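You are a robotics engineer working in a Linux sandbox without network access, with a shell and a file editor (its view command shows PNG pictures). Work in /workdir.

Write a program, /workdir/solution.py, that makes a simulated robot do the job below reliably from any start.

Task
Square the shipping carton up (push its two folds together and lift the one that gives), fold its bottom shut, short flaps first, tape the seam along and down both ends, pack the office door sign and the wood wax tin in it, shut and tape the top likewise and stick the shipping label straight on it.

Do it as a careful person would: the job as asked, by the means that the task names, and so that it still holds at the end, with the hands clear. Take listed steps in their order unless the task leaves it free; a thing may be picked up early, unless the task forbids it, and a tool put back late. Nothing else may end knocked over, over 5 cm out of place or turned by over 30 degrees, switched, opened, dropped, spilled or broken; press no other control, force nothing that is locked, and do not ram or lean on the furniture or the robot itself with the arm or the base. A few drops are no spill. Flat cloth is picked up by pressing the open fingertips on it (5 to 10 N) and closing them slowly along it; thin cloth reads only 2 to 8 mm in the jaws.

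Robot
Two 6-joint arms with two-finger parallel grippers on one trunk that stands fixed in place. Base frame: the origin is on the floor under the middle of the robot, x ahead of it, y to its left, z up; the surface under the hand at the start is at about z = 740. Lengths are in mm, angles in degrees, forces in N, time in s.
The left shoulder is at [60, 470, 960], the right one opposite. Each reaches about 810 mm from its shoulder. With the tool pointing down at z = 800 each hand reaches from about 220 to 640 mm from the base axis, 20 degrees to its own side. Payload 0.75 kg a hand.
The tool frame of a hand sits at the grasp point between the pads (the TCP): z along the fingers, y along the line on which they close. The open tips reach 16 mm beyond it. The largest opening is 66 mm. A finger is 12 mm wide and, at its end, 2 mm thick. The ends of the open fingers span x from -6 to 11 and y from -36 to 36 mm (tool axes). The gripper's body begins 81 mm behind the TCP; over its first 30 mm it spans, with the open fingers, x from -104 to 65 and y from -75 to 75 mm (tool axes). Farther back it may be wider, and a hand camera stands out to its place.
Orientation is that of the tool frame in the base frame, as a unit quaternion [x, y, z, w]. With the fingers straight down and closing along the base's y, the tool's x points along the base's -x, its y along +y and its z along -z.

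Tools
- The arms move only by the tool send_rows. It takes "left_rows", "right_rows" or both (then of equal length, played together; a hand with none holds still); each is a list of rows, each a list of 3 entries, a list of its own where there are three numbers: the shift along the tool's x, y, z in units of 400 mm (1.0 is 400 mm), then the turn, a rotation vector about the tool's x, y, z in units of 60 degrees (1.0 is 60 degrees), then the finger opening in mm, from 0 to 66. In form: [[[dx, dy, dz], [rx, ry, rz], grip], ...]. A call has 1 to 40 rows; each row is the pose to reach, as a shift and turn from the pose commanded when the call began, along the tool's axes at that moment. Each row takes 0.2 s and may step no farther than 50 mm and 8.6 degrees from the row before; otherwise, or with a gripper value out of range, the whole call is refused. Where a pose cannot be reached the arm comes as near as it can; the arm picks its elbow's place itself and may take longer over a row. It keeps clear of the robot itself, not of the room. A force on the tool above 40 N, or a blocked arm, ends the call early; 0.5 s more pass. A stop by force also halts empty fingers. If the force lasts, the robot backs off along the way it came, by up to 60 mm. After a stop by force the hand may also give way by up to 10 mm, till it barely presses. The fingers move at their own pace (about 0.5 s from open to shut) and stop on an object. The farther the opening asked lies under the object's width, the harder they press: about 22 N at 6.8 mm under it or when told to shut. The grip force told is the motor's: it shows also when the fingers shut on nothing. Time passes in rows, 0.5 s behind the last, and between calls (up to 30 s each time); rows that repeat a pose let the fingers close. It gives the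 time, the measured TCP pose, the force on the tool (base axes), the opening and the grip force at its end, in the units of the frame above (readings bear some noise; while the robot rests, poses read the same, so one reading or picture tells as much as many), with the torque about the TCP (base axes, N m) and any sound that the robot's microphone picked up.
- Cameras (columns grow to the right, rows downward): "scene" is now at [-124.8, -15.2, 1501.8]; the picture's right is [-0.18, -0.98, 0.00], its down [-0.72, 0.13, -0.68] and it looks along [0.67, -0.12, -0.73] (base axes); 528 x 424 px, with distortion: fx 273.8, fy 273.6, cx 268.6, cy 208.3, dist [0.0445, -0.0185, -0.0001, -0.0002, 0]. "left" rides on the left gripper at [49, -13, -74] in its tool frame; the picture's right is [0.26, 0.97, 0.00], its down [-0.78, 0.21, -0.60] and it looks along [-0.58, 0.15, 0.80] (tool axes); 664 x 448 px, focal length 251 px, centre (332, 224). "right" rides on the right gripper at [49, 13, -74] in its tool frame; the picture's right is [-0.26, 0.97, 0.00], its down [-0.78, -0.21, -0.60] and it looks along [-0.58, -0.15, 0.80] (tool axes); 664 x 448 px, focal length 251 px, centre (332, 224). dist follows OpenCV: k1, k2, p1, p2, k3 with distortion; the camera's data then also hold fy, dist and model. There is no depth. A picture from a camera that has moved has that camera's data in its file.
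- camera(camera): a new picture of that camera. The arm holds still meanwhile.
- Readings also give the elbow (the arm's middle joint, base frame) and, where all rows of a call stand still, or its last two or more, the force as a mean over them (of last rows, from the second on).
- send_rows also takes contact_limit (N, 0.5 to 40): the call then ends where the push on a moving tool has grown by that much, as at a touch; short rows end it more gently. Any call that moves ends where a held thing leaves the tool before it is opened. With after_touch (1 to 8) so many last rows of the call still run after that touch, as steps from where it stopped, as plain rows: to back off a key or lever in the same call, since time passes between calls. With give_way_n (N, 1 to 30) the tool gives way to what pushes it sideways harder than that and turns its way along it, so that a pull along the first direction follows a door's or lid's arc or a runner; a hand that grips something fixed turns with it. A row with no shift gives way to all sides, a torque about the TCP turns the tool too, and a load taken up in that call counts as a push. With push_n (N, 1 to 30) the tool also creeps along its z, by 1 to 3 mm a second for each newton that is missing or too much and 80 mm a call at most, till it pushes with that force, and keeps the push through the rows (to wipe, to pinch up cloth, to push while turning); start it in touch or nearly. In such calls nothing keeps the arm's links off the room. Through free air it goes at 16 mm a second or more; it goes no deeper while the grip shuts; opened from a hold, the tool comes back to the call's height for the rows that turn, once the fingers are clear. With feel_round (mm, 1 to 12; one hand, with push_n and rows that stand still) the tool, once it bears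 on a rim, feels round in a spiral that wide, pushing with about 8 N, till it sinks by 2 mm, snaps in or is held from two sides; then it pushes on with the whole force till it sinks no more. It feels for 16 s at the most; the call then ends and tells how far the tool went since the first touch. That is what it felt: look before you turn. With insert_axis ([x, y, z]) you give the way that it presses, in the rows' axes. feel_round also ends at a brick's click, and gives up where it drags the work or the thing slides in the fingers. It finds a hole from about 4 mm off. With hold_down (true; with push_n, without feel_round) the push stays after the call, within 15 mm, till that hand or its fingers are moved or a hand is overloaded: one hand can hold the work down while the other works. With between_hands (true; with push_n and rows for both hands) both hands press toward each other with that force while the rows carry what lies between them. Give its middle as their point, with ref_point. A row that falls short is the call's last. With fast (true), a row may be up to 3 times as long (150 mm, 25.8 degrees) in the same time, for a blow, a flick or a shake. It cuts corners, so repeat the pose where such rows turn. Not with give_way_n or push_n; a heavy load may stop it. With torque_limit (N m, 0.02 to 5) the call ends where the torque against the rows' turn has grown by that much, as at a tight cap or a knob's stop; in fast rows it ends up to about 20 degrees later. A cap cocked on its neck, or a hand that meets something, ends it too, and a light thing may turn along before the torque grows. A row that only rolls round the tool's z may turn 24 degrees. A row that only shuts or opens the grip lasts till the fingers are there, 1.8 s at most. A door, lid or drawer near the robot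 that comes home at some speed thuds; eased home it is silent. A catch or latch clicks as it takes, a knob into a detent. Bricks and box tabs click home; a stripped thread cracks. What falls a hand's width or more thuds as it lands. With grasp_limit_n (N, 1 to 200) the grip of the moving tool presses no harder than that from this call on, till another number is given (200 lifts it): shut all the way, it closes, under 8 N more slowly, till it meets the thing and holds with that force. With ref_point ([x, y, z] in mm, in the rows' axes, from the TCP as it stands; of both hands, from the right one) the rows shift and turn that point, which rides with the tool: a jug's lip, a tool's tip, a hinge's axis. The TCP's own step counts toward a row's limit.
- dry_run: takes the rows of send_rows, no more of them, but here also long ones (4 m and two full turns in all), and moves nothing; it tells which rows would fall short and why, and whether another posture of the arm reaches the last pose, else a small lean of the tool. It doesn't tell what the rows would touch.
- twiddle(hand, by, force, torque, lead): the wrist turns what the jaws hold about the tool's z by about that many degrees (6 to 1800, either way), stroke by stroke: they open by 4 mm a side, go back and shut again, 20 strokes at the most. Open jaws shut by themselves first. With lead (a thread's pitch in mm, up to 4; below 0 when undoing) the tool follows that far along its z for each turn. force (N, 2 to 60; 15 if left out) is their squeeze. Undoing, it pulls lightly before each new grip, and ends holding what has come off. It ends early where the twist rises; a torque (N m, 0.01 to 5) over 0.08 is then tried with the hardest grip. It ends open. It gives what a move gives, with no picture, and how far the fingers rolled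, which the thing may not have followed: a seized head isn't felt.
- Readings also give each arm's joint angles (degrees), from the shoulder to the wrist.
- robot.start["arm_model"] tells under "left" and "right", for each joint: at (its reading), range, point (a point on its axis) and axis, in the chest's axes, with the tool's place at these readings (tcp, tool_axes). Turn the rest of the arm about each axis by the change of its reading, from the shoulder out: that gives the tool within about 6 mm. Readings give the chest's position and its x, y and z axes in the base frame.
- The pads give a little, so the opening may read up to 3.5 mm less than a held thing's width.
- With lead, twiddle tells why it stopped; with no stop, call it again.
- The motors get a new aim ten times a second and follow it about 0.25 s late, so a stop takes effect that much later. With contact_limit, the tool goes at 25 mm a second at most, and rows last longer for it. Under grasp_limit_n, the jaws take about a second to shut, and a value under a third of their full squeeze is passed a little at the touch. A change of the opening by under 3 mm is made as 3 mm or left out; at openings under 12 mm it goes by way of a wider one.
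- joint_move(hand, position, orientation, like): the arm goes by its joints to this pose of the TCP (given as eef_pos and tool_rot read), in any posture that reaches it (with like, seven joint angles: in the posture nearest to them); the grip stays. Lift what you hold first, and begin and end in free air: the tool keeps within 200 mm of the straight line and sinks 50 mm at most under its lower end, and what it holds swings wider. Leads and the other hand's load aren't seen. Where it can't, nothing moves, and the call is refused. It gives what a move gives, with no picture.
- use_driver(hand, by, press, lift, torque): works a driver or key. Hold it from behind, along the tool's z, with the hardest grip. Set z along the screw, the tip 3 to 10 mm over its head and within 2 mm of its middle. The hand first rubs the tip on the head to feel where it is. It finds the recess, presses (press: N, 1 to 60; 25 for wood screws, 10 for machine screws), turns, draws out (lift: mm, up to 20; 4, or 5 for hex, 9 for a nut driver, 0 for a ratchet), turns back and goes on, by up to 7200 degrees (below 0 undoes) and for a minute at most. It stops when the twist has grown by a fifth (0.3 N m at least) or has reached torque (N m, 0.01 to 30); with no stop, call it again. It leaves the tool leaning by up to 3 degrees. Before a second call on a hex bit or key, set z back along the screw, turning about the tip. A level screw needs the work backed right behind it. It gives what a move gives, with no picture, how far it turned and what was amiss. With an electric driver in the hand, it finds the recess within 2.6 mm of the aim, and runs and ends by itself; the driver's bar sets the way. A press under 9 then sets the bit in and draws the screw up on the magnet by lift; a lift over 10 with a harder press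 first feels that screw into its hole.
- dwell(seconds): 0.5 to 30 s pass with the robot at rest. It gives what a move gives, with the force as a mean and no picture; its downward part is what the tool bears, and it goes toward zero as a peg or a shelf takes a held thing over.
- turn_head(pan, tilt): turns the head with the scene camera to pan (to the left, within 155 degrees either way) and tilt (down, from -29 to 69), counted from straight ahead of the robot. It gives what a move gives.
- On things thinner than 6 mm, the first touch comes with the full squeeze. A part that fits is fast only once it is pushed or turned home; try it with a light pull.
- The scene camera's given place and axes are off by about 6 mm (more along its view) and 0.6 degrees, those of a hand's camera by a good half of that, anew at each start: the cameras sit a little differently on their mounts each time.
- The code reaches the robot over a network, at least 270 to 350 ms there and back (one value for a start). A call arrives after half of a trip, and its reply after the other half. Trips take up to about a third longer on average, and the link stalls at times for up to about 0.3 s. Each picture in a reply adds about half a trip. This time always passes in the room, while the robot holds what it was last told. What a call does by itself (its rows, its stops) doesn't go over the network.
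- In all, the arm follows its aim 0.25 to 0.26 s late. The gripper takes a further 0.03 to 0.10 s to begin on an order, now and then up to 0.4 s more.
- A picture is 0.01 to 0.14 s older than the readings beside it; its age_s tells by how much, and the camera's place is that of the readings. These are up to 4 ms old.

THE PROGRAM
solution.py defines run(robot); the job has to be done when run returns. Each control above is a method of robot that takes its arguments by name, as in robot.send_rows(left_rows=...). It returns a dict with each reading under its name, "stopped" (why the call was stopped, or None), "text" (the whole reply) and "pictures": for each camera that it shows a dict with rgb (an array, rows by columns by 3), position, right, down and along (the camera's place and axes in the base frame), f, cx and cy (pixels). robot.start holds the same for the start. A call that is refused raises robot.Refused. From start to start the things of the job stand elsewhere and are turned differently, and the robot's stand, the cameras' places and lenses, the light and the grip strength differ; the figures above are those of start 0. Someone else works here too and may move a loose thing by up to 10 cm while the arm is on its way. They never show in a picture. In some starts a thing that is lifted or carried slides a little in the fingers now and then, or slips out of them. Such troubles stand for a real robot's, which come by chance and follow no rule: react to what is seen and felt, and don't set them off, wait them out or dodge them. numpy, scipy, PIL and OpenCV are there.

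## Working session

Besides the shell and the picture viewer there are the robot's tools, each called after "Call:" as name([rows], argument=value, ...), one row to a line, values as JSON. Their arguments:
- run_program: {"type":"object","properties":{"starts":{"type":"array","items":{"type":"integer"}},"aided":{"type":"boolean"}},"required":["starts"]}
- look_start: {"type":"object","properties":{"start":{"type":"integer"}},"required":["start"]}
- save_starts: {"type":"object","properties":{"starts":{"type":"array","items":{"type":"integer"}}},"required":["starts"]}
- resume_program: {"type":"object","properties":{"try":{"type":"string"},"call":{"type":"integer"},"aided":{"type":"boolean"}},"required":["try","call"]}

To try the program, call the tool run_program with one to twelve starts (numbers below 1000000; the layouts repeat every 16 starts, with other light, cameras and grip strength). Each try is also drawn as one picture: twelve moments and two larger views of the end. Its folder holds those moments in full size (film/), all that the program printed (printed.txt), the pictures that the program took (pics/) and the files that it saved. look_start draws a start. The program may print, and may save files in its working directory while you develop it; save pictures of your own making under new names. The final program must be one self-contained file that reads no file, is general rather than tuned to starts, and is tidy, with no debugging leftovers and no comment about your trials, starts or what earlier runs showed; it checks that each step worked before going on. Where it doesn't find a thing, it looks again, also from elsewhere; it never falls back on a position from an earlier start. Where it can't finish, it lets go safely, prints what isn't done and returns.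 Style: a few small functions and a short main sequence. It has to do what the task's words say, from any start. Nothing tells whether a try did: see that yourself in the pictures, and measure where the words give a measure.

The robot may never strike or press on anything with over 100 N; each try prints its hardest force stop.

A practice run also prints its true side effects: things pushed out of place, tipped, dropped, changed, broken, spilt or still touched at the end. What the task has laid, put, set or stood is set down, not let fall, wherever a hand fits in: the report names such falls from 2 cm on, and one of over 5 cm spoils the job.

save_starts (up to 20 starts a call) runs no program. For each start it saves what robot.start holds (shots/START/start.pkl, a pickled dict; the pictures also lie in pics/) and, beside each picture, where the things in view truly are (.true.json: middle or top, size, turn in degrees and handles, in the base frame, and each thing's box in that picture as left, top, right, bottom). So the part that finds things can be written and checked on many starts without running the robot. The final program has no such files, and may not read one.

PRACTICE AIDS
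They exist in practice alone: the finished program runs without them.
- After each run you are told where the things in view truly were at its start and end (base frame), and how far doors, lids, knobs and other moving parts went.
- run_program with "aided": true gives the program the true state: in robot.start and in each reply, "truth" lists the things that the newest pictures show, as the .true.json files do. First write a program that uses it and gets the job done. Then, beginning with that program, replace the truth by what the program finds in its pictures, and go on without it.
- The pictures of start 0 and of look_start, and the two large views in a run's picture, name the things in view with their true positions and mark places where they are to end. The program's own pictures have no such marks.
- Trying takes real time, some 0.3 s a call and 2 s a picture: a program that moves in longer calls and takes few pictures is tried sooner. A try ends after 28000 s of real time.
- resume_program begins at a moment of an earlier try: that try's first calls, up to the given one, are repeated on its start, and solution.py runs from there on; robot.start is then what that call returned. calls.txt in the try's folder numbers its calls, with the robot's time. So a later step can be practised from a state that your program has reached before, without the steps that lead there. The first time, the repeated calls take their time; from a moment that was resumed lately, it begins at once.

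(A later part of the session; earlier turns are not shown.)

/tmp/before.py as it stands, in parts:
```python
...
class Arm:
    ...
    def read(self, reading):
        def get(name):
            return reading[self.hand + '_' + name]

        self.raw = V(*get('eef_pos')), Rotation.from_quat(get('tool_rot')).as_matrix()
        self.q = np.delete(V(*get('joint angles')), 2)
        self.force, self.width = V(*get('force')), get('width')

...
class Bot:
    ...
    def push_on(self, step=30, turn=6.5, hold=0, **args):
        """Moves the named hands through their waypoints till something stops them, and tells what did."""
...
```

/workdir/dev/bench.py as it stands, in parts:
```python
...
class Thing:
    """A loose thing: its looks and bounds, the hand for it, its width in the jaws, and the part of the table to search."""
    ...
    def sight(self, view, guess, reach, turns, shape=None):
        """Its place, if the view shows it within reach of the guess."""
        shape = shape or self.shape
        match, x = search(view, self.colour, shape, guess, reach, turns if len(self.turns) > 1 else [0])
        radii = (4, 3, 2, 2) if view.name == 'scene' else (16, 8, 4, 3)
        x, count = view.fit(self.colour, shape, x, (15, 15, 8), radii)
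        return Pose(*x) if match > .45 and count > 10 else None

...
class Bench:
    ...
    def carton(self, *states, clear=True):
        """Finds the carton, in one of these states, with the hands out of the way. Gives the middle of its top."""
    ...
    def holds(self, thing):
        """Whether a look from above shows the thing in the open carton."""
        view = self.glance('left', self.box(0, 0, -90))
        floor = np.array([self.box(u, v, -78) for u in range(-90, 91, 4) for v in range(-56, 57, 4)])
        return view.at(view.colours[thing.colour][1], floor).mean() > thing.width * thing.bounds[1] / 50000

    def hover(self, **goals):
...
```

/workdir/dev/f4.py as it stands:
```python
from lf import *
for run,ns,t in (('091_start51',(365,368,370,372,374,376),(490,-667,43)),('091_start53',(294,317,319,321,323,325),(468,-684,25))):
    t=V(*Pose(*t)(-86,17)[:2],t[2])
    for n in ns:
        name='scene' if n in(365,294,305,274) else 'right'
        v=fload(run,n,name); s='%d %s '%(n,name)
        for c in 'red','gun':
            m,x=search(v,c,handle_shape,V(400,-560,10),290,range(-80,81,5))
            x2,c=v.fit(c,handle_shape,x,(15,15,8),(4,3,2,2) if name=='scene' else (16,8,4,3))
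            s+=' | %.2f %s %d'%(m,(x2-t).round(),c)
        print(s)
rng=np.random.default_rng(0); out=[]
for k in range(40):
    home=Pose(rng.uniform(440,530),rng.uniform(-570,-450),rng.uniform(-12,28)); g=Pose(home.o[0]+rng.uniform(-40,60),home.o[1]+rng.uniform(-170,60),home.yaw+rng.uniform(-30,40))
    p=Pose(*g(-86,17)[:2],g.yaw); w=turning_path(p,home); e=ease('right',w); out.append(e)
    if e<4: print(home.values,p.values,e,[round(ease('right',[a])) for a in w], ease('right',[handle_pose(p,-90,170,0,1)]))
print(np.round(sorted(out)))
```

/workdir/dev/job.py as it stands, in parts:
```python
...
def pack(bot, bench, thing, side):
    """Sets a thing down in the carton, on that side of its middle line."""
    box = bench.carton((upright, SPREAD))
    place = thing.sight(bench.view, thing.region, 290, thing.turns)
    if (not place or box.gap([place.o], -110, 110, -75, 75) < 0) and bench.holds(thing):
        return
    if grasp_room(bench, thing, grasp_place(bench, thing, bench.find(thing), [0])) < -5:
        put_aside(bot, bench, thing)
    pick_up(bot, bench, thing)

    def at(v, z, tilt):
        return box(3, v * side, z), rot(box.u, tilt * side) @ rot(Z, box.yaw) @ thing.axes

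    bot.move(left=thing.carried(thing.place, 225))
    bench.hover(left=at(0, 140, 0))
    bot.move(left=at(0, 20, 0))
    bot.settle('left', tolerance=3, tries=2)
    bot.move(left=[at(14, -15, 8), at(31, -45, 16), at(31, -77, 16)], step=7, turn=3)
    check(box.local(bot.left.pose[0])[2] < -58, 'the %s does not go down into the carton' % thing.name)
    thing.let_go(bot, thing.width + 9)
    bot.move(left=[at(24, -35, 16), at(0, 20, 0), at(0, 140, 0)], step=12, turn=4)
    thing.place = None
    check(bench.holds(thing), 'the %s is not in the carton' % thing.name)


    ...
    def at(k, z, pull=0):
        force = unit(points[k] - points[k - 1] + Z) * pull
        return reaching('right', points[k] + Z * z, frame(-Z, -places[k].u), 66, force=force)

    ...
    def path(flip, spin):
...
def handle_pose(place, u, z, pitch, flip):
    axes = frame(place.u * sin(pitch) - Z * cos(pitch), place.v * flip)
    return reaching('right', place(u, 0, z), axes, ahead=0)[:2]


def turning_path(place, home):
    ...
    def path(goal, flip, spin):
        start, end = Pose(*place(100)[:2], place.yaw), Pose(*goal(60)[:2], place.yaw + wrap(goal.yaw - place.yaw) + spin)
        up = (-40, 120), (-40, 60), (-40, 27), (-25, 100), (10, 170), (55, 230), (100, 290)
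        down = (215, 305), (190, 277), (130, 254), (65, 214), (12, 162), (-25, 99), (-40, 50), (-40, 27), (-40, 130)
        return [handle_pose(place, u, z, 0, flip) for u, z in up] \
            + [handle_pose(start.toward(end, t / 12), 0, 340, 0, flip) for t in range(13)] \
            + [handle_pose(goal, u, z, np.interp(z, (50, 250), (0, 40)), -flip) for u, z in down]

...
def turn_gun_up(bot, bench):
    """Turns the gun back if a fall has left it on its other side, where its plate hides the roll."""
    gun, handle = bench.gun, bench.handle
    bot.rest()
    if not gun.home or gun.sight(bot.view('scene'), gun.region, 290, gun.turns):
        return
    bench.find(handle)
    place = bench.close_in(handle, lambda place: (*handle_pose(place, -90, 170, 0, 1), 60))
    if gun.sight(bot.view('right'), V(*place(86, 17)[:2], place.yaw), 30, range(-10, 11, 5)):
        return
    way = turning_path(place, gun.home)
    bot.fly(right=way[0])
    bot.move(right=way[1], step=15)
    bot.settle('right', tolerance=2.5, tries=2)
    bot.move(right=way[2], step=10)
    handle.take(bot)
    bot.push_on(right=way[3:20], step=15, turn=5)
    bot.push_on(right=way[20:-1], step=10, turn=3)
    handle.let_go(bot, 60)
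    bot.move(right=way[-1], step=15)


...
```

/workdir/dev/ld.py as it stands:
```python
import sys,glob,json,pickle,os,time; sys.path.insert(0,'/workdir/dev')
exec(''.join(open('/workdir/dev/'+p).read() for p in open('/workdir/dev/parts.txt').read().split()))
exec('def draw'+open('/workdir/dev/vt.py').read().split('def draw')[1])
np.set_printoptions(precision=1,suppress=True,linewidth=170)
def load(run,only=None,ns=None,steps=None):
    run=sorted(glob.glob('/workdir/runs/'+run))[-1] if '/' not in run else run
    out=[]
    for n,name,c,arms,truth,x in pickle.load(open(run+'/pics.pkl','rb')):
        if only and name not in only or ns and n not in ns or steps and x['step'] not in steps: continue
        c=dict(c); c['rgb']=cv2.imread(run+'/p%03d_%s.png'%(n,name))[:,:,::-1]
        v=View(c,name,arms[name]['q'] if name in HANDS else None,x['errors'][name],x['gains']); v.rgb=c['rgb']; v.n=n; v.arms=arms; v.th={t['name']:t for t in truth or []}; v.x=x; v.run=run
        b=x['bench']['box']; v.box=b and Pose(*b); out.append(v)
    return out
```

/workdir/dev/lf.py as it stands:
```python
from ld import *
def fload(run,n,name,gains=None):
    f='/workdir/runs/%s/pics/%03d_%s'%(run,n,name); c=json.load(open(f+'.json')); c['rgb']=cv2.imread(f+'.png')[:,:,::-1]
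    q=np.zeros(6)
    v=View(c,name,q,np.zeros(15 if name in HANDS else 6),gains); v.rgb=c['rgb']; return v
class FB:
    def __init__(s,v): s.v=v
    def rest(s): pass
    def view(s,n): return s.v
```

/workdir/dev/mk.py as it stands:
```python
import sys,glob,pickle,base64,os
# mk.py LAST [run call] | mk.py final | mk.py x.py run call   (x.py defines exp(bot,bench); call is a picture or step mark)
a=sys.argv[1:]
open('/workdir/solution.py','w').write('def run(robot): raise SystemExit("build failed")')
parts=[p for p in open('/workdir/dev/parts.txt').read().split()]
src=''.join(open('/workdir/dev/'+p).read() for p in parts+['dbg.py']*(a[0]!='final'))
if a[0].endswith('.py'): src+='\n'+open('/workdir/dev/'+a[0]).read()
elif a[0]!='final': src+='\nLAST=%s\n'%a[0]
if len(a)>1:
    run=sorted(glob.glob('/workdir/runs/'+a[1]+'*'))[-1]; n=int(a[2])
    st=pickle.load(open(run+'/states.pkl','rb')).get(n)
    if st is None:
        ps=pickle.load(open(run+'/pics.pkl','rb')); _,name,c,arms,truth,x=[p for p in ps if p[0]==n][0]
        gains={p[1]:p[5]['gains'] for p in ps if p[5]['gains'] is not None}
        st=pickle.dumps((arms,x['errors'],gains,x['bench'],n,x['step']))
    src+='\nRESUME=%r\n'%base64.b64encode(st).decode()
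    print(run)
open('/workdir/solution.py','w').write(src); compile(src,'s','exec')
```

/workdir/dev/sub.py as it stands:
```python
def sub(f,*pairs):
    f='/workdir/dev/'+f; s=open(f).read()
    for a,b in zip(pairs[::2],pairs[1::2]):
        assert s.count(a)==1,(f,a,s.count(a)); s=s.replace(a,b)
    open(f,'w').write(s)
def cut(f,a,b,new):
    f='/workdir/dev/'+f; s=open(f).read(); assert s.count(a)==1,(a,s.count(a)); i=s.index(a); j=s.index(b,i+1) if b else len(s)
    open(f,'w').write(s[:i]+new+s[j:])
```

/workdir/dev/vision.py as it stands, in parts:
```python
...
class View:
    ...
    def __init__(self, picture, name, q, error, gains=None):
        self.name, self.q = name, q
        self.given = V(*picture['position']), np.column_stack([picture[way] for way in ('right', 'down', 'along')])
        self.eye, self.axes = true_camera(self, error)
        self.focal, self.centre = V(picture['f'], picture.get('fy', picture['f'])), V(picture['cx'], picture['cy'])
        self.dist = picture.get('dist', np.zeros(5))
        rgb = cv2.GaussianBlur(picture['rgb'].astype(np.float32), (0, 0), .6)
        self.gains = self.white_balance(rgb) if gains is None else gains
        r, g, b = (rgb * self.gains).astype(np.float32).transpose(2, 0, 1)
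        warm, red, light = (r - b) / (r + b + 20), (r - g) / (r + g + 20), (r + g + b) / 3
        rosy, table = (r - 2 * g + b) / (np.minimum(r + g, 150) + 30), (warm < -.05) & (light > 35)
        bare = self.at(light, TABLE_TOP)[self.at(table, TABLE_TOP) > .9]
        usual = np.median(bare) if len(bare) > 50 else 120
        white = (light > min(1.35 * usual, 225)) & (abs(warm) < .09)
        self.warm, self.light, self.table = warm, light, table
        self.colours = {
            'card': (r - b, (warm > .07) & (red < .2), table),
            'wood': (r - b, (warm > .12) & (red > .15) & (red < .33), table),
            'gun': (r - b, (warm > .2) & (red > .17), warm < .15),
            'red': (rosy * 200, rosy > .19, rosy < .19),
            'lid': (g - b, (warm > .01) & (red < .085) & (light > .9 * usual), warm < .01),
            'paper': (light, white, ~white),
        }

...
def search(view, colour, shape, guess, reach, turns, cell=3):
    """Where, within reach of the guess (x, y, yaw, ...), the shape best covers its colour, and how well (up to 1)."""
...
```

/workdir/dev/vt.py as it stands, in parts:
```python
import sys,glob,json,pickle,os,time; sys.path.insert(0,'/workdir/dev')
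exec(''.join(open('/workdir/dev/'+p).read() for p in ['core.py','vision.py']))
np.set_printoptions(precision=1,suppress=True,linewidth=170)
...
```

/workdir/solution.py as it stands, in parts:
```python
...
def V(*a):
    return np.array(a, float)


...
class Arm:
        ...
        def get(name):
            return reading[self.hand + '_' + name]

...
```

```bash
cd /workdir/runs; for s in 51 53 50; do echo "--- $s"; sed -n '/=== flip 0/,$p' 092_start$s/log.txt | grep -v "pic scene" | grep -E "GUN|SIGHT|normal|ease|===|!|STOP|exp " | cut -c1-130 | if [ $s = 51 ]; then cat; else grep -E "GUN|SIGHT|normal|ease|STOP|!"; fi; done
```

```text
--- 51
=== flip 0
   SIGHT tape gun scene 0.80 [419 -603 13] err [-72.8 -39.8  -1.2]
  GUN before ('[492 -563 769]', 14.0, 0, [[405.0, -603.0, 769.0]])
   SIGHT tape gun right 0.89 [418 -600 15] err [-73.9 -36.6   0.7]
   SIGHT tape gun right 0.48 [496 -561 15] err [3.8 1.8 0.9]
normal? <<run_path>.Pose object at 0x7f4c3d30cc90>
ease 10.190267616315737
#52 123s exp R[371 -609 854] e[-9 1 -6] F[-2 1 0] w60  C[494 -210 742] y-81 t0
#53 125s exp R[377 -610 798] e[-2 0 -2] F[0 0 1] w60  C[494 -210 742] y-81 t0
#54 126s exp R[377 -610 797] e[-3 0 -3] F[-1 1 1] w60  C[494 -210 742] y-81 t0
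#55 127s exp R[378 -609 797] e[-2 1 -3] F[-2 0 0] w60  C[494 -210 742] y-81 t0
#56 129s exp R[381 -610 769] e[2 -1 2] F[0 -1 2] w60  C[494 -210 742] y-81 t0
#57 131s exp R[381 -610 769] e[2 0 2] F[-1 -1 4] w22  C[494 -210 742] y-81 t0
#58 134s exp R[424 -596 898] e[-3 1 -12] F[0 0 -4] w22  C[494 -210 742] y-81 t0
  GUN 5 ('[526 -554 836]', 14.0, 29, [[451.0, -590.0, 880.0]])
#60 138s exp R[515 -575 1022] e[1 -1 -8] F[-5 2 -5] w22  C[494 -210 742] y-81 t0
  GUN 7 ('[551 -550 891]', 13.0, 73, [[528.0, -573.0, 980.0]])
#62 144s exp R[502 -652 1070] e[5 3 -10] F[-6 3 -8] w22  C[494 -210 742] y-81 t0
#63 148s exp R[494 -698 1072] e[6 3 -8] F[-6 4 -7] w22  C[494 -210 742] y-81 t0
  GUN 20 ('[462 -739 940]', -146.0, 73, [[473.0, -711.0, 1030.0]])
#65 152s exp R[610 -604 1029] e[4 -3 -16] F[3 -2 -2] w22  C[494 -210 742] y-81 t0
  GUN 21 ('[649 -587 898]', 45.0, 112, [[613.0, -599.0, 985.0]])
#67 155s exp R[594 -615 1004] e[7 1 -13] F[5 -3 2] w22  C[494 -210 742] y-81 t0
  GUN 22 ('[645 -586 880]', 45.0, 120, [[600.0, -606.0, 961.0]])
#69 158s exp R[546 -652 977] e[5 3 -17] F[5 -3 -2] w22  C[494 -210 742] y-81 t0
  GUN 23 ('[613 -610 865]', 43.0, 131, [[557.0, -639.0, 937.0]])
#71 162s exp R[456 -726 901] e[6 5 -1] F[0 1 0] w22  C[494 -210 742] y-81 t0
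  GUN 25 ('[551 -665 824]', 40.0, 155, [[476.0, -706.0, 865.0]])
#73 167s exp R[416 -767 782] e[5 -2 15] F[-7 4 22] w22  C[494 -210 742] y-81 t0
  GUN 28 ('[524 -697 767]', 40.0, 176, [[442.0, -743.0, 761.0]])
#75 169s exp R[413 -765 766] e[2 0 -1] F[0 0 0] w60  C[494 -210 742] y-81 t0
#76 172s exp R[412 -759 855] e[1 6 -15] F[0 0 -2] w60  C[494 -210 742] y-81 t0
#77 177s exp R[288 -579 1004] e[0 -3 -5] F[2 -2 1] w60  C[494 -210 742] y-81 t0
#78 180s exp R[228 -492 1062] e[-2 -2 -8] F[0 0 -1] w60  C[494 -210 742] y-81 t0
  GUN after None
=== flip 1
   SIGHT tape gun scene 0.76 [447 -731 38] None
  GUN before None
   SIGHT tape gun right 0.90 [451 -737 40] err [-73.2 -41.   -0.5]
   SIGHT tape gun right -0.07 None [524.0, -696.0, 767.0]
normal? None
ease 7.173523242781982
#84 187s exp R[414 -757 852] e[-6 5 -8] F[-3 2 0] w60  C[494 -210 742] y-81 t0
#85 189s exp R[420 -761 796] e[0 1 -4] F[0 -1 1] w60  C[494 -210 742] y-81 t0
#86 190s exp R[419 -761 795] e[0 2 -5] F[1 -2 -1] w60  C[494 -210 742] y-81 t0
#87 191s exp R[418 -760 795] e[-1 2 -5] F[1 -1 -1] w60  C[494 -210 742] y-81 t0
#88 192s exp R[421 -763 773] e[1 0 6] F[1 0 1] w60  C[494 -210 742] y-81 t0
#89 194s exp R[421 -763 772] e[1 0 5] F[0 1 4] w22  C[494 -210 742] y-81 t0
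#90 198s exp R[452 -732 894] e[-7 -1 -16] F[1 -1 -6] w22  C[494 -210 742] y-81 t0
  GUN 5 ('[545 -675 824]', 39.0, 154, [[469.0, -714.0, 865.0]])
#92 201s exp R[525 -678 1022] e[-3 -5 -8] F[-8 3 -7] w22  C[494 -210 742] y-81 t0
  GUN 7 ('[564 -665 888]', 41.0, 112, [[526.0, -675.0, 975.0]])
#94 208s exp R[507 -637 1065] e[4 -7 -15] F[8 -3 -2] w22  C[494 -210 742] y-81 t0
#95 214s exp R[482 -593 1070] e[5 -6 -10] F[5 -2 -2] w22  C[494 -210 742] y-81 t0
#96 215s exp R[480 -589 1069] e[4 -5 -11] F[6 -3 -3] w22  C[494 -210 742] y-81 t0
  GUN 20 ('[426 -585 935]', -166.0, 113, [[465.0, -594.0, 1021.0]])
#98 220s exp R[623 -549 1042] e[-3 -5 -3] F[-1 0 -2] w22  C[494 -210 742] y-81 t0
  GUN 21 ('[663 -524 909]', 12.0, 73, [[640.0, -546.0, 999.0]])
#100 222s exp R[606 -550 1018] e[5 0 1] F[3 -1 3] w22  C[494 -210 742] y-81 t0
  GUN 22 ('[653 -524 888]', 11.0, 69, [[625.0, -547.0, 976.0]])
#102 225s exp R[546 -567 988] e[3 -2 -6] F[4 -1 -1] w22  C[494 -210 742] y-81 t0
  GUN 23 ('[623 -534 875]', 13.0, 54, [[574.0, -563.0, 951.0]])
#104 229s exp R[433 -595 908] e[3 1 6] F[1 0 0] w22  C[494 -210 742] y-81 t0
  GUN 25 ('[543 -552 836]', 14.0, 29, [[468.0, -588.0, 882.0]])
#106 234s exp R[376 -612 774] e[-4 -3 7] F[-4 0 7] w22  C[494 -210 742] y-81 t0
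  GUN 28 ('[498 -565 771]', 14.0, 3, [[411.0, -604.0, 766.0]])
#108 237s exp R[376 -613 773] e[-3 -3 6] F[2 1 -1] w60  C[494 -210 742] y-81 t0
#109 240s exp R[380 -610 870] e[1 0 0] F[3 -1 0] w60  C[494 -210 742] y-81 t0
#110 246s exp R[292 -541 986] e[0 0 -6] F[2 -1 0] w60  C[494 -210 742] y-81 t0
#111 251s exp R[229 -490 1062] e[-1 0 -8] F[0 0 -2] w60  C[494 -210 742] y-81 t0
  GUN after ('[497 -565 769]', 14.0, 0, [[410.0, -605.0, 769.0]])
   SIGHT tape gun scene 0.80 [502 -562 15] err [4.7 2.9 0.9]
   SIGHT tape gun scene 0.80 [502 -562 15] err [4.8 2.9 0.9]
  GUN end ('[497 -565 769]', 14.0, 0, [[410.0, -605.0, 769.0]])
=== end 1 #114 251s
--- 53
   SIGHT tape gun scene 0.72 [385 -633 -1] err [-90.9 -21.7  -2. ]
  GUN before ('[476 -611 769]', 1.0, 0, [[382.0, -629.0, 769.0]])
   SIGHT tape gun right 0.88 [386 -630 1] err [-90.1 -18.6  -0.4]
   SIGHT tape gun right 0.31 None [476.0, -611.0, 769.0]
normal? None
ease 11.653981208462426
  GUN 5 ('[509 -608 834]', 1.0, 28, [[426.0, -627.0, 877.0]])
  GUN 7 ('[543 -611 889]', 2.0, 69, [[509.0, -629.0, 976.0]])
  GUN 20 ('[417 -781 937]', -160.0, 71, [[438.0, -755.0, 1026.0]])
  GUN 21 ('[635 -680 893]', 29.0, 110, [[599.0, -681.0, 982.0]])
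  GUN 22 ('[642 -673 876]', 29.0, 124, [[589.0, -682.0, 954.0]])
  GUN 23 ('[604 -688 862]', 29.0, 133, [[540.0, -704.0, 931.0]])
  GUN 25 ('[527 -727 821]', 27.0, 156, [[443.0, -750.0, 860.0]])
  GUN 28 ('[494 -750 767]', 27.0, 176, [[403.0, -777.0, 761.0]])
  GUN after None
   SIGHT tape gun scene 0.72 [400 -768 24] None
  GUN before None
   SIGHT tape gun right 0.90 [404 -775 26] err [-90.5 -25.1  -1. ]
   SIGHT tape gun right -0.08 None [495.0, -750.0, 767.0]
normal? None
ease 7.276193838886854
  GUN 5 ('[523 -730 824]', 27.0, 154, [[440.0, -753.0, 865.0]])
  GUN 7 ('[561 -719 894]', 28.0, 119, [[514.0, -725.0, 976.0]])
  GUN 20 ('[389 -616 945]', -180.0, 121, [[437.0, -633.0, 1026.0]])
  GUN 21 ('[632 -614 899]', -3.0, 81, [[617.0, -631.0, 992.0]])
  GUN 22 ('[623 -610 891]', -6.0, 77, [[602.0, -626.0, 983.0]])
  GUN 23 ('[606 -615 876]', -2.0, 55, [[553.0, -630.0, 953.0]])
  GUN 25 ('[527 -610 832]', 0.0, 27, [[444.0, -628.0, 875.0]])
  GUN 28 ('[484 -611 773]', 1.0, 6, [[391.0, -630.0, 763.0]])
  GUN after ('[481 -611 769]', 1.0, 0, [[388.0, -630.0, 769.0]])
   SIGHT tape gun scene 0.82 [475 -613 1] err [-6.1 -1.5  0.4]
   SIGHT tape gun scene 0.82 [475 -612 1] err [-6.1 -1.4  0.4]
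  GUN end ('[481 -611 769]', 1.0, 0, [[388.0, -630.0, 769.0]])
--- 50
   SIGHT tape gun scene 0.78 [370 -599 6] err [-80.1 -32.4  -1.3]
  GUN before ('[450 -567 769]', 7.0, 0, [[360.0, -596.0, 769.0]])
   SIGHT tape gun right 0.90 [369 -597 6] err [-81.3 -30.3  -0.6]
   SIGHT tape gun right 0.48 [452 -570 7] err [ 2.1 -2.8 -0. ]
normal? <<run_path>.Pose object at 0x7eff8370c8a0>
ease 21.970017369998033
  GUN 5 ('[474 -561 823]', 7.0, 22, [[390.0, -589.0, 858.0]])
  GUN 7 ('[515 -561 890]', 7.0, 57, [[467.0, -584.0, 969.0]])
  GUN 20 ('[395 -744 943]', -150.0, 56, [[432.0, -703.0, 1021.0]])
  GUN 21 ('[600 -619 896]', 48.0, 95, [[586.0, -610.0, 990.0]])
  GUN 22 ('[593 -623 892]', 47.0, 99, [[573.0, -620.0, 985.0]])
  GUN 23 ('[585 -622 873]', 37.0, 126, [[532.0, -641.0, 950.0]])
  GUN 25 ('[512 -673 834]', 34.0, 150, [[435.0, -703.0, 882.0]])
  GUN 28 ('[471 -703 769]', 32.0, 179, [[383.0, -739.0, 767.0]])
  GUN after ('[469 -703 767]', 32.0, 176, [[381.0, -738.0, 761.0]])
   SIGHT tape gun scene 0.72 [384 -732 30] err [-85.4 -28.6  -1.9]
  GUN before ('[469 -703 767]', 32.0, 176, [[381.0, -738.0, 761.0]])
   SIGHT tape gun right 0.90 [386 -738 31] err [-82.8 -35.5  -1.2]
   SIGHT tape gun right -0.09 None [469.0, -703.0, 767.0]
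normal? None
ease 17.26826881575863
  GUN 5 ('[494 -687 825]', 31.0, 154, [[413.0, -716.0, 866.0]])
  GUN 7 ('[526 -672 892]', 32.0, 118, [[480.0, -681.0, 974.0]])
  GUN 20 ('[369 -585 945]', -172.0, 121, [[419.0, -596.0, 1025.0]])
  GUN 21 ('[611 -553 899]', 5.0, 81, [[599.0, -572.0, 992.0]])
  GUN 22 ('[603 -552 893]', 0.0, 78, [[585.0, -569.0, 984.0]])
  GUN 23 ('[579 -560 879]', 4.0, 60, [[534.0, -580.0, 960.0]])
  GUN 25 ('[506 -564 836]', 6.0, 29, [[428.0, -590.0, 882.0]])
  GUN 28 ('[462 -571 770]', 7.0, 2, [[371.0, -600.0, 767.0]])
  GUN after ('[462 -573 769]', 7.0, 0, [[371.0, -601.0, 769.0]])
   SIGHT tape gun scene 0.76 [464 -574 7] err [ 1.8 -1.3  0.1]
   SIGHT tape gun scene 0.77 [464 -574 7] err [ 1.8 -1.5  0. ]
  GUN end ('[462 -573 769]', 7.0, 0, [[371.0, -601.0, 769.0]])
```

View /workdir/runs/092_start51/film.png

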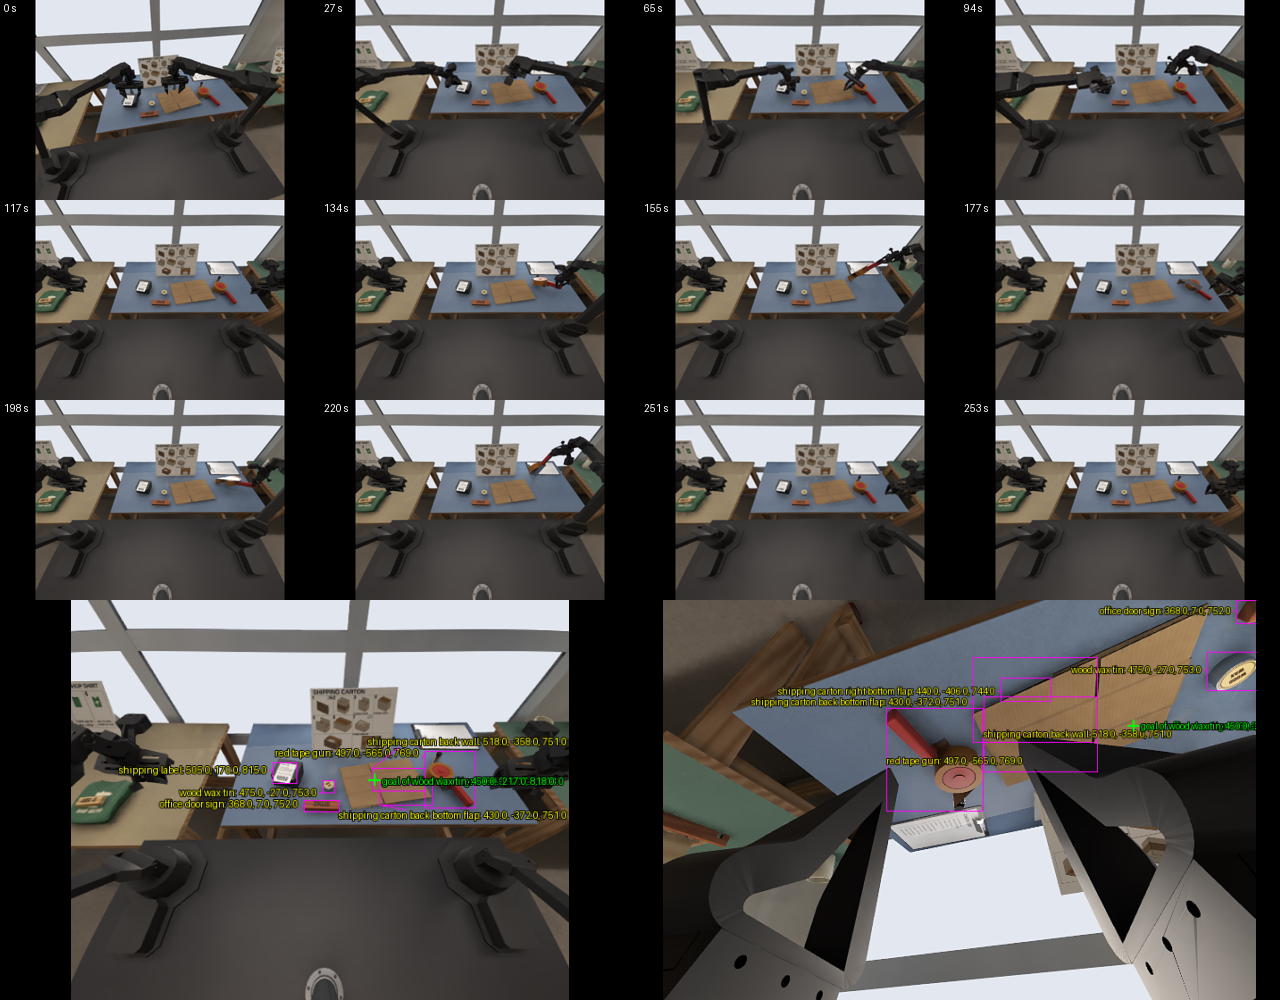

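```bash
cd /workdir/runs; for f in $(grep -l "left the tool" 0[6-9]*/log.txt); do echo "--- $f"; grep -n -B2 -A1 "left the tool" $f | grep -E "^[0-9]+[-:]#[0-9]+ [0-9]+s" | cut -c1-110 | head -4; grep -A25 "TROUBLE.*left the tool" $f | grep MOVED | head -2; done; grep -h "MOVED red tape" 090*/log.txt 088*/log.txt | awk '{print}' | cut -c1-80 | head -20
```

```text
--- 067_start15/log.txt
82-#104 215s square_up R[313 -228 903] e[2 10 -5] F[3 4 3] w33  Bbf=-1 C[319 -57 797] y-81 t30 lw=2
83-#105 218s square_up R[311 -256 930] e[-2 4 -12] F[0 1 0] w27  Bbf=-1 C[318 -95 806] y-81 t36 lw=2
84:#106 219s square_up R[309 -259 983] e[0 0 0] F[-1 0 -3] w23 STOP row 2 (right hand): the held thing left th
85-#109 224s carton L[239 430 1062] e[-1 0 -8] F[0 1 -3] w0 R[228 -489 1064] e[-2 1 -6] F[1 1 -3] w22  C[308 -
--- 073_start0/log.txt
69-#320 788s return_gun R[384 -539 1034] e[-3 2 -9] F[1 1 -2] w22  Bbf=90 fbf=90 lbf=91 rbf=92
71:#321 791s return_gun R[389 -542 878] e[1 0 0] F[1 0 1] w0 STOP row 9 (right hand): the held thing left the 
--- 081_start3/log.txt
279-#274 697s take_gun R[457 -586 770] e[-1 2 7] F[-1 1 2] w60  Bbf=90 C[417 -77 866] y133 t90 fbf=90 ftf=4 lb
280-#275 699s take_gun R[458 -587 770] e[1 1 7] F[0 1 2] w22  Bbf=90 C[417 -77 866] y133 t90 fbf=90 ftf=4 lbf=
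281:#276 702s take_gun R[454 -583 898] e[4 0 12] F[-1 1 0] w0 STOP row 10 (right hand): the held thing left th
283-#277 704s back_off L[314 -86 932] e[-11 -5 9] F[-3 2 4] w44  Bbf=87 C[417 -78 866] y133 t90 fbf=88 ftf=3 l
--- 090_start27/log.txt
555-#465 1152s take_gun R[469 -495 769] e[-2 -1 0] F[-2 0 3] w60  Btf=90 C[276 -187 792] y138 t90 ftf=90 ltf=9
556-#466 1154s take_gun R[470 -496 770] e[0 -2 1] F[-2 0 2] w22  Btf=90 C[276 -187 792] y138 t90 ftf=90 ltf=92
557:#467 1158s take_gun R[468 -493 934] e[4 -1 4] F[-1 0 0] w0 STOP row 12 (right hand): the held thing left t
559-#468 1160s back_off L[291 -87 859] e[3 -5 14] F[-2 3 4] w44  Btf=89 C[276 -187 792] y138 t90 ftf=89 ltf=90
--- 090_start30/log.txt
283-#289 680s take_gun R[428 -626 1030] e[2 0 -19] F[1 -1 -6] w22  Bbf=90 Btf=1 C[384 -74 866] y138 t90 fbf=90
285:#290 684s lay_tape R[452 -544 1067] e[0 0 0] F[-1 0 0] w0 STOP row 15 (right hand): the held thing left th
286-#291 688s leave R[554 -473 1145] e[-2 -4 -2] F[-4 2 -2] w0  Bbf=87 Btf=1 C[384 -74 866] y138 t90 fbf=87 lb
287-#292 694s leave R[454 -218 1205] e[4 1 -5] F[4 2 2] w0  Bbf=85 Btf=1 C[384 -75 866] y138 t90 fbf=85 lbf=89
   MOVED red tape gun [456 -606 1027] [491 -621 769] 0
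--- 090_start41/log.txt
433-#385 942s pack L[455 329 977] e[2 1 -9] F[-1 -1 -2] w44  Btf=-11 C[248 -42 792] y88 t90 ftf=-14 lw=90
435:#386 944s pack L[429 260 986] e[0 0 0] F[-1 0 -1] w0 STOP row 4 (left hand): the held thing left the tool;
437-#387 946s back_off L[429 259 986] e[0 0 0] F[-1 0 -1] w30  Btf=-11 C[248 -42 792] y88 t90 ftf=-14 lw=90
   MOVED red tape gun [456 -606 1027] [491 -621 769] 0
   MOVED red tape gun [491 -621 769] [488 -608 769] 0
   MOVED red tape gun [476 -458 769] [471 -450 769] 0
   MOVED red tape gun [480 -460 769] [474 -451 769] 0
```

```bash
cd /workdir/runs; for s in 19 30; do echo "--- $s"; grep -B14 -A12 "was missed" 090_start$s/log.txt | grep -v "CARTON" | cut -c1-100 | head -30; done; echo; grep -B9 -A3 "is not in the carton" 090_start21/log.txt | cut -c1-110
```

```text
--- 19
#65 148s set_down L[399 333 858] e[-5 3 -8] F[0 0 -2] w66  C[494 -210 742] y-81 t0
#66 151s find L[239 429 1061] e[-1 -1 -9] F[-1 -1 -2] w66  C[494 -210 742] y-81 t0
#67 pic scene
   SIGHT door sign scene 0.75 [404 330 2] err [-0.2  3.1  3.1]
#68 pic scene
#69 157s close_in L[452 11 851] e[-2 8 -14] F[-4 5 0] w66  C[494 -210 742] y-81 t0 lw=2
#70 pic left
   SIGHT wax tin left 0.89 [473 -23 0] err [-1.6  4.3  0. ]
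#71 159s pick_up L[471 -14 781] e[-3 8 -14] F[-4 6 1] w66  C[494 -210 742] y-81 t0 lw=2
#72 160s pick_up L[475 -23 789] e[1 0 -6] F[-6 6 1] w66  C[494 -210 742] y-81 t0 lw=2
#73 161s pick_up L[473 -24 788] e[0 -1 -7] F[3 -4 0] w66  C[494 -210 742] y-81 t0 lw=2
#74 162s pick_up L[472 -22 787] e[-1 1 -8] F[7 -7 -1] w66  C[494 -210 742] y-81 t0 lw=2
#75 164s pick_up L[475 -25 773] e[2 -2 12] F[1 -2 0] w66  C[494 -210 742] y-81 t0 lw=2
#76 166s pick_up L[474 -25 770] e[0 -2 9] F[1 -1 0] w0  C[494 -210 742] y-81 t0 lw=2
*** TROUBLE the wax tin was missed
#77 167s back_off L[473 -25 770] e[0 -2 9] F[-1 1 0] w30  C[494 -210 742] y-81 t0 lw=2
#78 172s back_off L[471 -23 1025] e[4 -6 -5] F[-2 3 -1] w30  C[494 -210 742] y-81 t0 lw=2
#79 174s back_off R[228 -490 1067] e[-2 0 -3] F[-2 0 0] w30  C[494 -210 742] y-81 t0 lw=2
#80 176s back_off R[217 -489 1110] e[-1 1 -5] F[0 1 -3] w30  C[494 -210 742] y-81 t0 lw=2
#81 180s withdraw L[241 429 1068] e[1 -1 -2] F[2 -2 2] w30 R[230 -491 1068] e[0 -1 -2] F[1 -2 2] w30
#82 pic scene
   SIGHT door sign scene 0.75 [403 331 2] err [-0.7  3.8  3. ]
#83 pic scene
   SIGHT wax tin scene 0.82 [527 11 0] err [1.3 3.1 0. ]
#84 pic scene
#85 186s close_in L[500 42 851] e[-2 6 -14] F[-5 5 0] w66  C[494 -210 742] y-81 t0 lw=2
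#86 pic left
--- 30
#47 pic scene
   SIGHT door sign scene 0.74 [356 58 -10] err [6.7 4.5 1.1]
#48 pic scene
   SIGHT wax tin scene 0.89 [337 -42 0] err [ 2.   5.1 -0. ]
#49 pic scene
#50 120s close_in L[320 73 856] e[-1 9 -9] F[-2 4 2] w66  C[493 -235 742] y-103 t0 lw=2
#51 pic left
   SIGHT door sign left 0.77 [349 57 -11] err [-0.4  3.5  0.5]
#52 122s pick_up L[341 63 786] e[-7 6 -9] F[-2 4 2] w66  lw=2
#53 123s pick_up L[349 58 791] e[0 0 -4] F[-3 1 0] w66  lw=2
#54 124s pick_up L[351 57 793] e[2 -1 -2] F[-1 0 0] w66  lw=2
#55 125s pick_up L[351 56 793] e[2 -1 -2] F[2 -4 -1] w66  lw=2
#56 127s pick_up L[352 54 771] e[4 -4 10] F[1 0 3] w66  lw=2
#57 129s pick_up L[351 55 769] e[2 -3 8] F[0 0 1] w0  lw=2
*** TROUBLE the door sign was missed
#58 131s back_off L[351 54 769] e[3 -4 8] F[0 -1 1] w30  lw=2
#59 136s back_off L[351 52 1025] e[7 -4 -5] F[0 1 -2] w30  lw=2
#60 137s back_off R[229 -491 1066] e[-1 -1 -4] F[-1 -1 0] w30  lw=2
#61 139s back_off R[217 -490 1108] e[-2 1 -7] F[0 2 -3] w30  lw=2
#62 142s withdraw L[240 429 1068] e[0 -1 -2] F[1 -1 2] w30 R[229 -491 1068] e[-1 -1 -2] F[2 1 2] w30
#63 pic scene
   SIGHT door sign scene 0.66 [418 107 -8] err [8.  4.5 1.7]
#64 pic scene
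   SIGHT wax tin scene 0.90 [337 -42 0] err [ 2.1  5.1 -0. ]
#65 pic scene
#66 147s close_in L[381 118 856] e[-2 7 -9] F[-2 3 -1] w66  lw=2
#67 pic left

#390 991s pack L[360 -27 860] e[3 5 -7] F[0 -1 1] w52  Btf=-11 C[283 -20 792] y85 t90 ftf=-17 lw=89
#391 992s pack L[356 -28 860] e[-1 3 -7] F[-3 5 -1] w52  Btf=-11 C[283 -20 792] y85 t90 ftf=-17 lw=89
#392 994s pack L[357 -31 864] e[-1 0 -3] F[-4 5 -1] w52  Btf=-11 C[283 -20 792] y85 t90 ftf=-17 lw=89
#393 998s pack L[326 -33 778] e[-1 -4 8] F[1 1 2] w52  Btf=-11 C[280 -21 792] y86 t90 ftf=-18 lw=89
#394 999s pack L[326 -33 777] e[-1 -4 7] F[0 0 3] w64  Btf=-11 C[280 -21 792] y86 t90 ftf=-18 lw=89
#395 1004s pack L[358 -35 988] e[1 -4 1] F[-6 7 -3] w64  Btf=-11 C[279 -20 792] y86 t90 ftf=-17 lw=89
#396 1007s glance L[313 54 1027] e[4 0 -15] F[4 -5 2] w64  Btf=-11 C[279 -20 792] y86 t90 ftf=-17 lw=89
#397 pic left
   HOLDS wax tin False ['0.346', '0.024']
*** TROUBLE the wax tin is not in the carton
#398 1009s back_off L[312 55 1026] e[4 1 -16] F[3 -4 1] w64  Btf=-11 C[279 -20 792] y86 t90 ftf=-17 lw=89
#399 1011s back_off L[307 63 1052] e[0 1 -22] F[0 1 -2] w64  Btf=-11 C[279 -20 792] y86 t90 ftf=-17 lw=89
#400 1013s back_off R[229 -490 1066] e[-1 0 -4] F[0 0 -1] w30  Btf=-11 C[279 -20 792] y86 t90 ftf=-17 lw=89
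```

```bash
cd /workdir/runs; grep -h HOLDS 08[5-9]*/log.txt 090*/log.txt | tr -d "[]',"| awk '{print $2,$4,$5,$6}' | sort | tr '\n' ';'; echo; grep -h -A0 "pack L" 090*/log.txt | awk '{gsub(/[][]/," "); if ($7<800 && $7>700) printf "%s/%s ", $7,$16}'; echo; grep -A12 "is not in the carton" 090_start21/log.txt | tail -7 | cut -c1-100; cd ../dev; python3 - <<'E'
import cv2,glob,numpy as np
f='/workdir/runs/090_start21/p397_left.png'
a=cv2.imread(f)
import os
fs=sorted(glob.glob('/workdir/runs/091_start56/pics/*left.png')); print([os.path.basename(x) for x in fs])
cv2.imwrite('/tmp/m.png',a)
E
```

```text
door True 0.338 0.000;door True 0.344 0.000;door True 0.349 0.000;door True 0.350 0.000;door True 0.365 0.000;door True 0.371 0.000;door True 0.373 0.000;door True 0.373 0.000;door True 0.377 0.000;door True 0.384 0.009;door True 0.400 0.000;wax False 0.346 0.024;wax True 0.344 0.043;wax True 0.362 0.065;wax True 0.364 0.069;wax True 0.368 0.076;wax True 0.373 0.073;wax True 0.375 0.080;wax True 0.376 0.062;wax True 0.378 0.068;wax True 0.379 0.049;wax True 0.379 0.075;wax True 0.389 0.061;
779/w44 777/w54 779/w52 778/w62 778/w44 778/w54 780/w52 779/w63 783/w44 783/w54 778/w52 777/w64 776/w44 777/w54 779/w53 779/w63 785/w44 780/w54 781/w52 781/w63 778/w44 777/w54 781/w52 782/w63 781/w44 777/w54 778/w52 778/w63 785/w44 785/w54 777/w52 777/w63 780/w44 780/w54 778/w52 778/w63 783/w44 779/w54 781/w52 779/w63 779/w44 778/w54 781/w52 781/w63 
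#403 pic scene
   CARTON upright 0.71 [355 -26 -94 91 -14 1 -9 0]  C[279 -20 792] y86 t90
   CARTON upright 0.71 [355 -26 -94 91 -14 1 -9 0]  C[279 -20 792] y86 t90
   CARTON upright 0.46 [338 -20 -2 88 -32 3 -24 0]  C[279 -20 792] y86 t90
   CARTON upright 0.71 [355 -26 -94 91 -14 1 -9 0]  C[279 -20 792] y86 t90
   CARTON upright 0.71 [355 -26 -94 91 -14 1 -9 0]  C[279 -20 792] y86 t90
   CARTON upright 0.46 [339 -1 0 86 -14 3 -7 0]  C[279 -20 792] y86 t90
['000_left.png', '002_left.png', '014_left.png', '019_left.png', '023_left.png', '028_left.png', '032_left.png', '037_left.png', '043_left.png', '052_left.png', '064_left.png', '086_left.png', '398_left.png', '402_left.png', '430_left.png', '434_left.png', '436_left.png', '438_left.png', '440_left.png', '459_left.png', '464_left.png', '480_left.png', '640_left.png']
```

View /tmp/m.png

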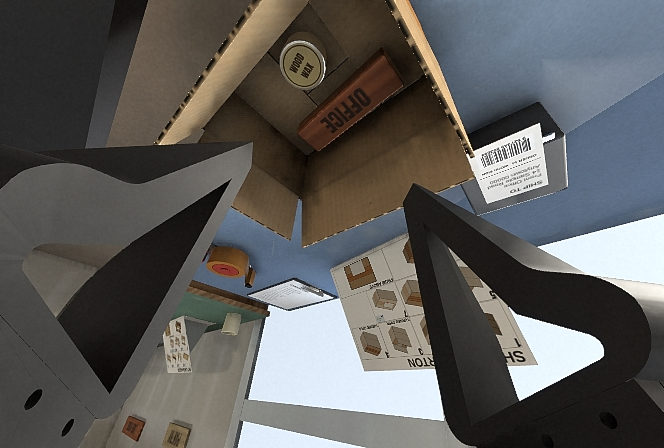

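```bash
cd /workdir/dev; cat > f5.py <<'E'
from lf import *
for run in sorted(glob.glob('/workdir/runs/090_*'))+sorted(glob.glob('/workdir/runs/08[89]_*')):
    if not os.path.exists(run+'/pics.pkl'): continue
    L=open(run+'/log.txt').read().split('\n'); ns={int(L[k-1].split()[0][1:]):l.split()[1] for k,l in enumerate(L) if 'HOLDS' in l}
    if not ns: continue
    s=''
    for v in load(run,only=['left'],ns=list(ns)):
        floor=np.array([v.box(u,w,-78) for u in range(-90,91,4) for w in range(-56,57,4)])
        rgb=cv2.GaussianBlur(v.rgb.astype(np.float32),(0,0),.6)*v.gains; r,g,b=rgb.transpose(2,0,1); red=(r-g)/(r+g+20)
        li=v.at(v.light,floor); pale=v.at((v.warm>.01)&(red<.085),floor)
        s+=' | %s %.3f  %.3f %.3f %.3f'%(ns[v.n],v.at(v.colours['lid'][1],floor).mean(),*[np.mean(pale*(li>k*np.median(li))) for k in(1.3,1.6,2)])
    print(run[-7:],s)
E
python3 f5.py
```

```text
start19  | door 0.000  0.000 0.000 0.000 | wax 0.062  0.076 0.067 0.057
start20  | door 0.000  0.000 0.000 0.000 | wax 0.049  0.057 0.052 0.016
start21  | door 0.000  0.000 0.000 0.000 | wax 0.024  0.084 0.075 0.050 | wax 0.043  0.084 0.077 0.055
start22  | door 0.000  0.000 0.000 0.000 | wax 0.061  0.079 0.066 0.039
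start23  | door 0.000  0.000 0.000 0.000 | wax 0.073  0.074 0.068 0.057
start26  | door 0.009  0.013 0.010 0.000 | wax 0.080  0.109 0.095 0.052
start27  | door 0.000  0.000 0.000 0.000 | wax 0.069  0.094 0.082 0.037
start28  | door 0.000  0.000 0.000 0.000 | wax 0.065  0.084 0.075 0.057
start29  | door 0.000  0.004 0.000 0.000 | wax 0.075  0.083 0.078 0.054
start30  | door 0.000  0.001 0.000 0.000 | wax 0.068  0.090 0.076 0.033
start41  | door 0.000  0.000 0.000 0.000 | wax 0.076  0.087 0.080 0.058
```

```bash
cd /workdir/dev; python3 - <<'E'
from sub import sub
sub('vision.py','''        self.warm, self.light, self.table = warm, light, table
''','''        self.warm, self.light, self.table, self.pale = warm, light, table, (warm > .01) & (red < .085)
''',"(warm > .01) & (red < .085) & (light > .9 * usual)","self.pale & (light > .9 * usual)")
sub('bench.py','''        return view.at(view.colours[thing.colour][1], floor).mean() > thing.width * thing.bounds[1] / 50000
''','''        if thing is self.sign:
            return view.at(view.colours['wood'][1], floor).mean() > .07
        light = view.at(view.light, floor)
        return np.mean(view.at(view.pale, floor) * (light > 1.3 * np.median(light))) > .028
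''','''shows the thing in the open carton."""''','''shows the thing in the open carton, where the tin's lid may lie in shade."""''')
sub('job.py','at(31, -77, 16)','at(31, -81, 16)',
'handle_pose(place, u, z, 0, flip) for u, z in up','handle_pose(place, u, z, np.interp(z, (120, 290), (0, 15)), flip) for u, z in up',
'(50, 250), (0, 40)','(50, 250), (0, 45)',
'''    if gun.sight(bot.view('right'), V(*place(86, 17)[:2], place.yaw), 30, range(-10, 11, 5)):
''','''    if search(bot.view('right'), 'gun', gun_shape, V(*place(86, 17)[:2], place.yaw), 12, [0])[0] > .15:
''')
E
python3 f4.py | tail -3; cat > f6.py <<'E'
from lf import *
for s in 50,51,53:
    for v in load('092_start%d'%s,only=['right']):
        if v.n<45: continue
        p=Thing('h','red',handle_shape,None,'right',22,(400,-560,10),range(-80,81,5)).sight(v,V(400,-650,10),200,range(-80,81,5))
        print(s,v.n,v.th.get('red tape gun',{}).get('tilt'),p and '%.2f'%search(v,'gun',gun_shape,V(*p(86,17)[:2],p.yaw),12,[0])[0])
E
python3 f6.py; cd ..; sh dev/fk.sh 2>&1 | cut -c1-110 | tail -16; python3 dev/mk.py final; sed -n '/^def handle_pose/,/^def tidy_gun/p' solution.py
```

```text
323 right  | 0.65 [ 1. -6. -0.] 35 | 0.67 [ 1. -6. -0.] 39
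325 right  | 0.53 [145. -21.  -1.] 11 | 0.51 [129. -28.  -0.] 17
[ 6.  6.  7.  7.  7.  7.  7.  7.  7.  8.  8.  8.  8.  8. 10. 10. 11. 12. 12. 12. 13. 13. 13. 13. 14. 14. 14. 15. 15. 15. 16. 17. 20. 20. 20. 21. 21. 22. 23. 25.]
50 72 176 -0.09
50 73 176 -0.09
51 50 0 0.45
51 51 0 0.48
51 82 176 -0.07
51 83 176 -0.07
53 50 0 0.29
53 51 0 0.28
53 80 176 -0.08
53 81 176 -0.08
0 edge 236.0  1285s set_down:l=3(straight@757)
1 edge 244.0  1275s set_down:l=3(straight@757)
2 edge 226.0  1293s set_down:l=3(straight@757)
3 edge 274.0  1286s pick_up:l=4(q1+@761) set_down:l=3(straight@758)
4 edge 236.0  1278s set_down:l=3(straight@758)
5 edge 272.0  1288s set_down:l=3(straight@757)
6 edge 320.0  TROUBLE make room the door sign is not where it was put  1295s set_down:l=3(straight@757)
7 edge 234.0  1279s set_down:l=3(straight@757)
8 edge 288.0  1268s set_down:l=3(straight@757) take_gun:r=4(straight@792)
9 edge 226.0  1277s set_down:l=3(straight@758)
10 edge 298.0  1285s set_down:l=3(straight@758)
11 edge 230.0  1252s 
12 edge 232.0  1275s set_down:l=3(straight@758)
13 edge 328.0  1281s set_down:l=3(straight@757) hold_aside:l=3(q1+@812)
14 edge 222.0  1284s set_down:l=3(straight@758)
15 edge 224.0  1279s set_down:l=3(straight@757)
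def handle_pose(place, u, z, pitch, flip):
    axes = frame(place.u * sin(pitch) - Z * cos(pitch), place.v * flip)
    return reaching('right', place(u, 0, z), axes, ahead=0)[:2]


def turning_path(place, home):
    """The way of a hand that lets the gun hang from its handle's end, turns it round and lays it down, nose first."""
    def path(goal, flip, spin):
        start, end = Pose(*place(100)[:2], place.yaw), Pose(*goal(60)[:2], place.yaw + wrap(goal.yaw - place.yaw) + spin)
        up = (-40, 120), (-40, 60), (-40, 27), (-25, 100), (10, 170), (55, 230), (100, 290)
        down = (215, 305), (190, 277), (130, 254), (65, 214), (12, 162), (-25, 99), (-40, 50), (-40, 27), (-40, 130)
        return [handle_pose(place, u, z, np.interp(z, (120, 290), (0, 15)), flip) for u, z in up] \
            + [handle_pose(start.toward(end, t / 12), 0, 340, 0, flip) for t in range(13)] \
            + [handle_pose(goal, u, z, np.interp(z, (50, 250), (0, 45)), -flip) for u, z in down]

    ways = [path(Pose(*home(-86, -17)[:2], home.yaw + turn), flip, spin)
            for turn in (0, 20, -20) for flip in (1, -1) for spin in (180, -180)]
    return max(ways, key=lambda way: min(ease('right', way), 6))


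def turn_gun_up(bot, bench):
    """Turns the gun back if a fall has left it on its other side, where its plate hides the roll."""
    gun, handle = bench.gun, bench.handle
    bot.rest()
    if not gun.home or gun.sight(bot.view('scene'), gun.region, 290, gun.turns):
        return
    bench.find(handle)
    place = bench.close_in(handle, lambda place: (*handle_pose(place, -90, 170, 0, 1), 60))
    if search(bot.view('right'), 'gun', gun_shape, V(*place(86, 17)[:2], place.yaw), 12, [0])[0] > .15:
        return
    way = turning_path(place, gun.home)
    bot.fly(right=way[0])
    bot.move(right=way[1], step=15)
    bot.settle('right', tolerance=2.5, tries=2)
    bot.move(right=way[2], step=10)
    handle.take(bot)
    bot.push_on(right=way[3:20], step=15, turn=5)
    bot.push_on(right=way[20:-1], step=10, turn=3)
    handle.let_go(bot, 60)
    bot.move(right=way[-1], step=15)


def tidy_gun(bot, bench):
```

```bash
cd /workdir/dev; python3 - <<'E'
from sub import sub
sub('job.py','''    bot.push_on(right=way[3:20], step=15, turn=5)
    bot.push_on(right=way[20:-1], step=10, turn=3)
''','''    bot.push_on(right=way[3:-1], step=10, turn=4)
''')
E
cd ..; python3 dev/mk.py final
```

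```text
(no output)
```

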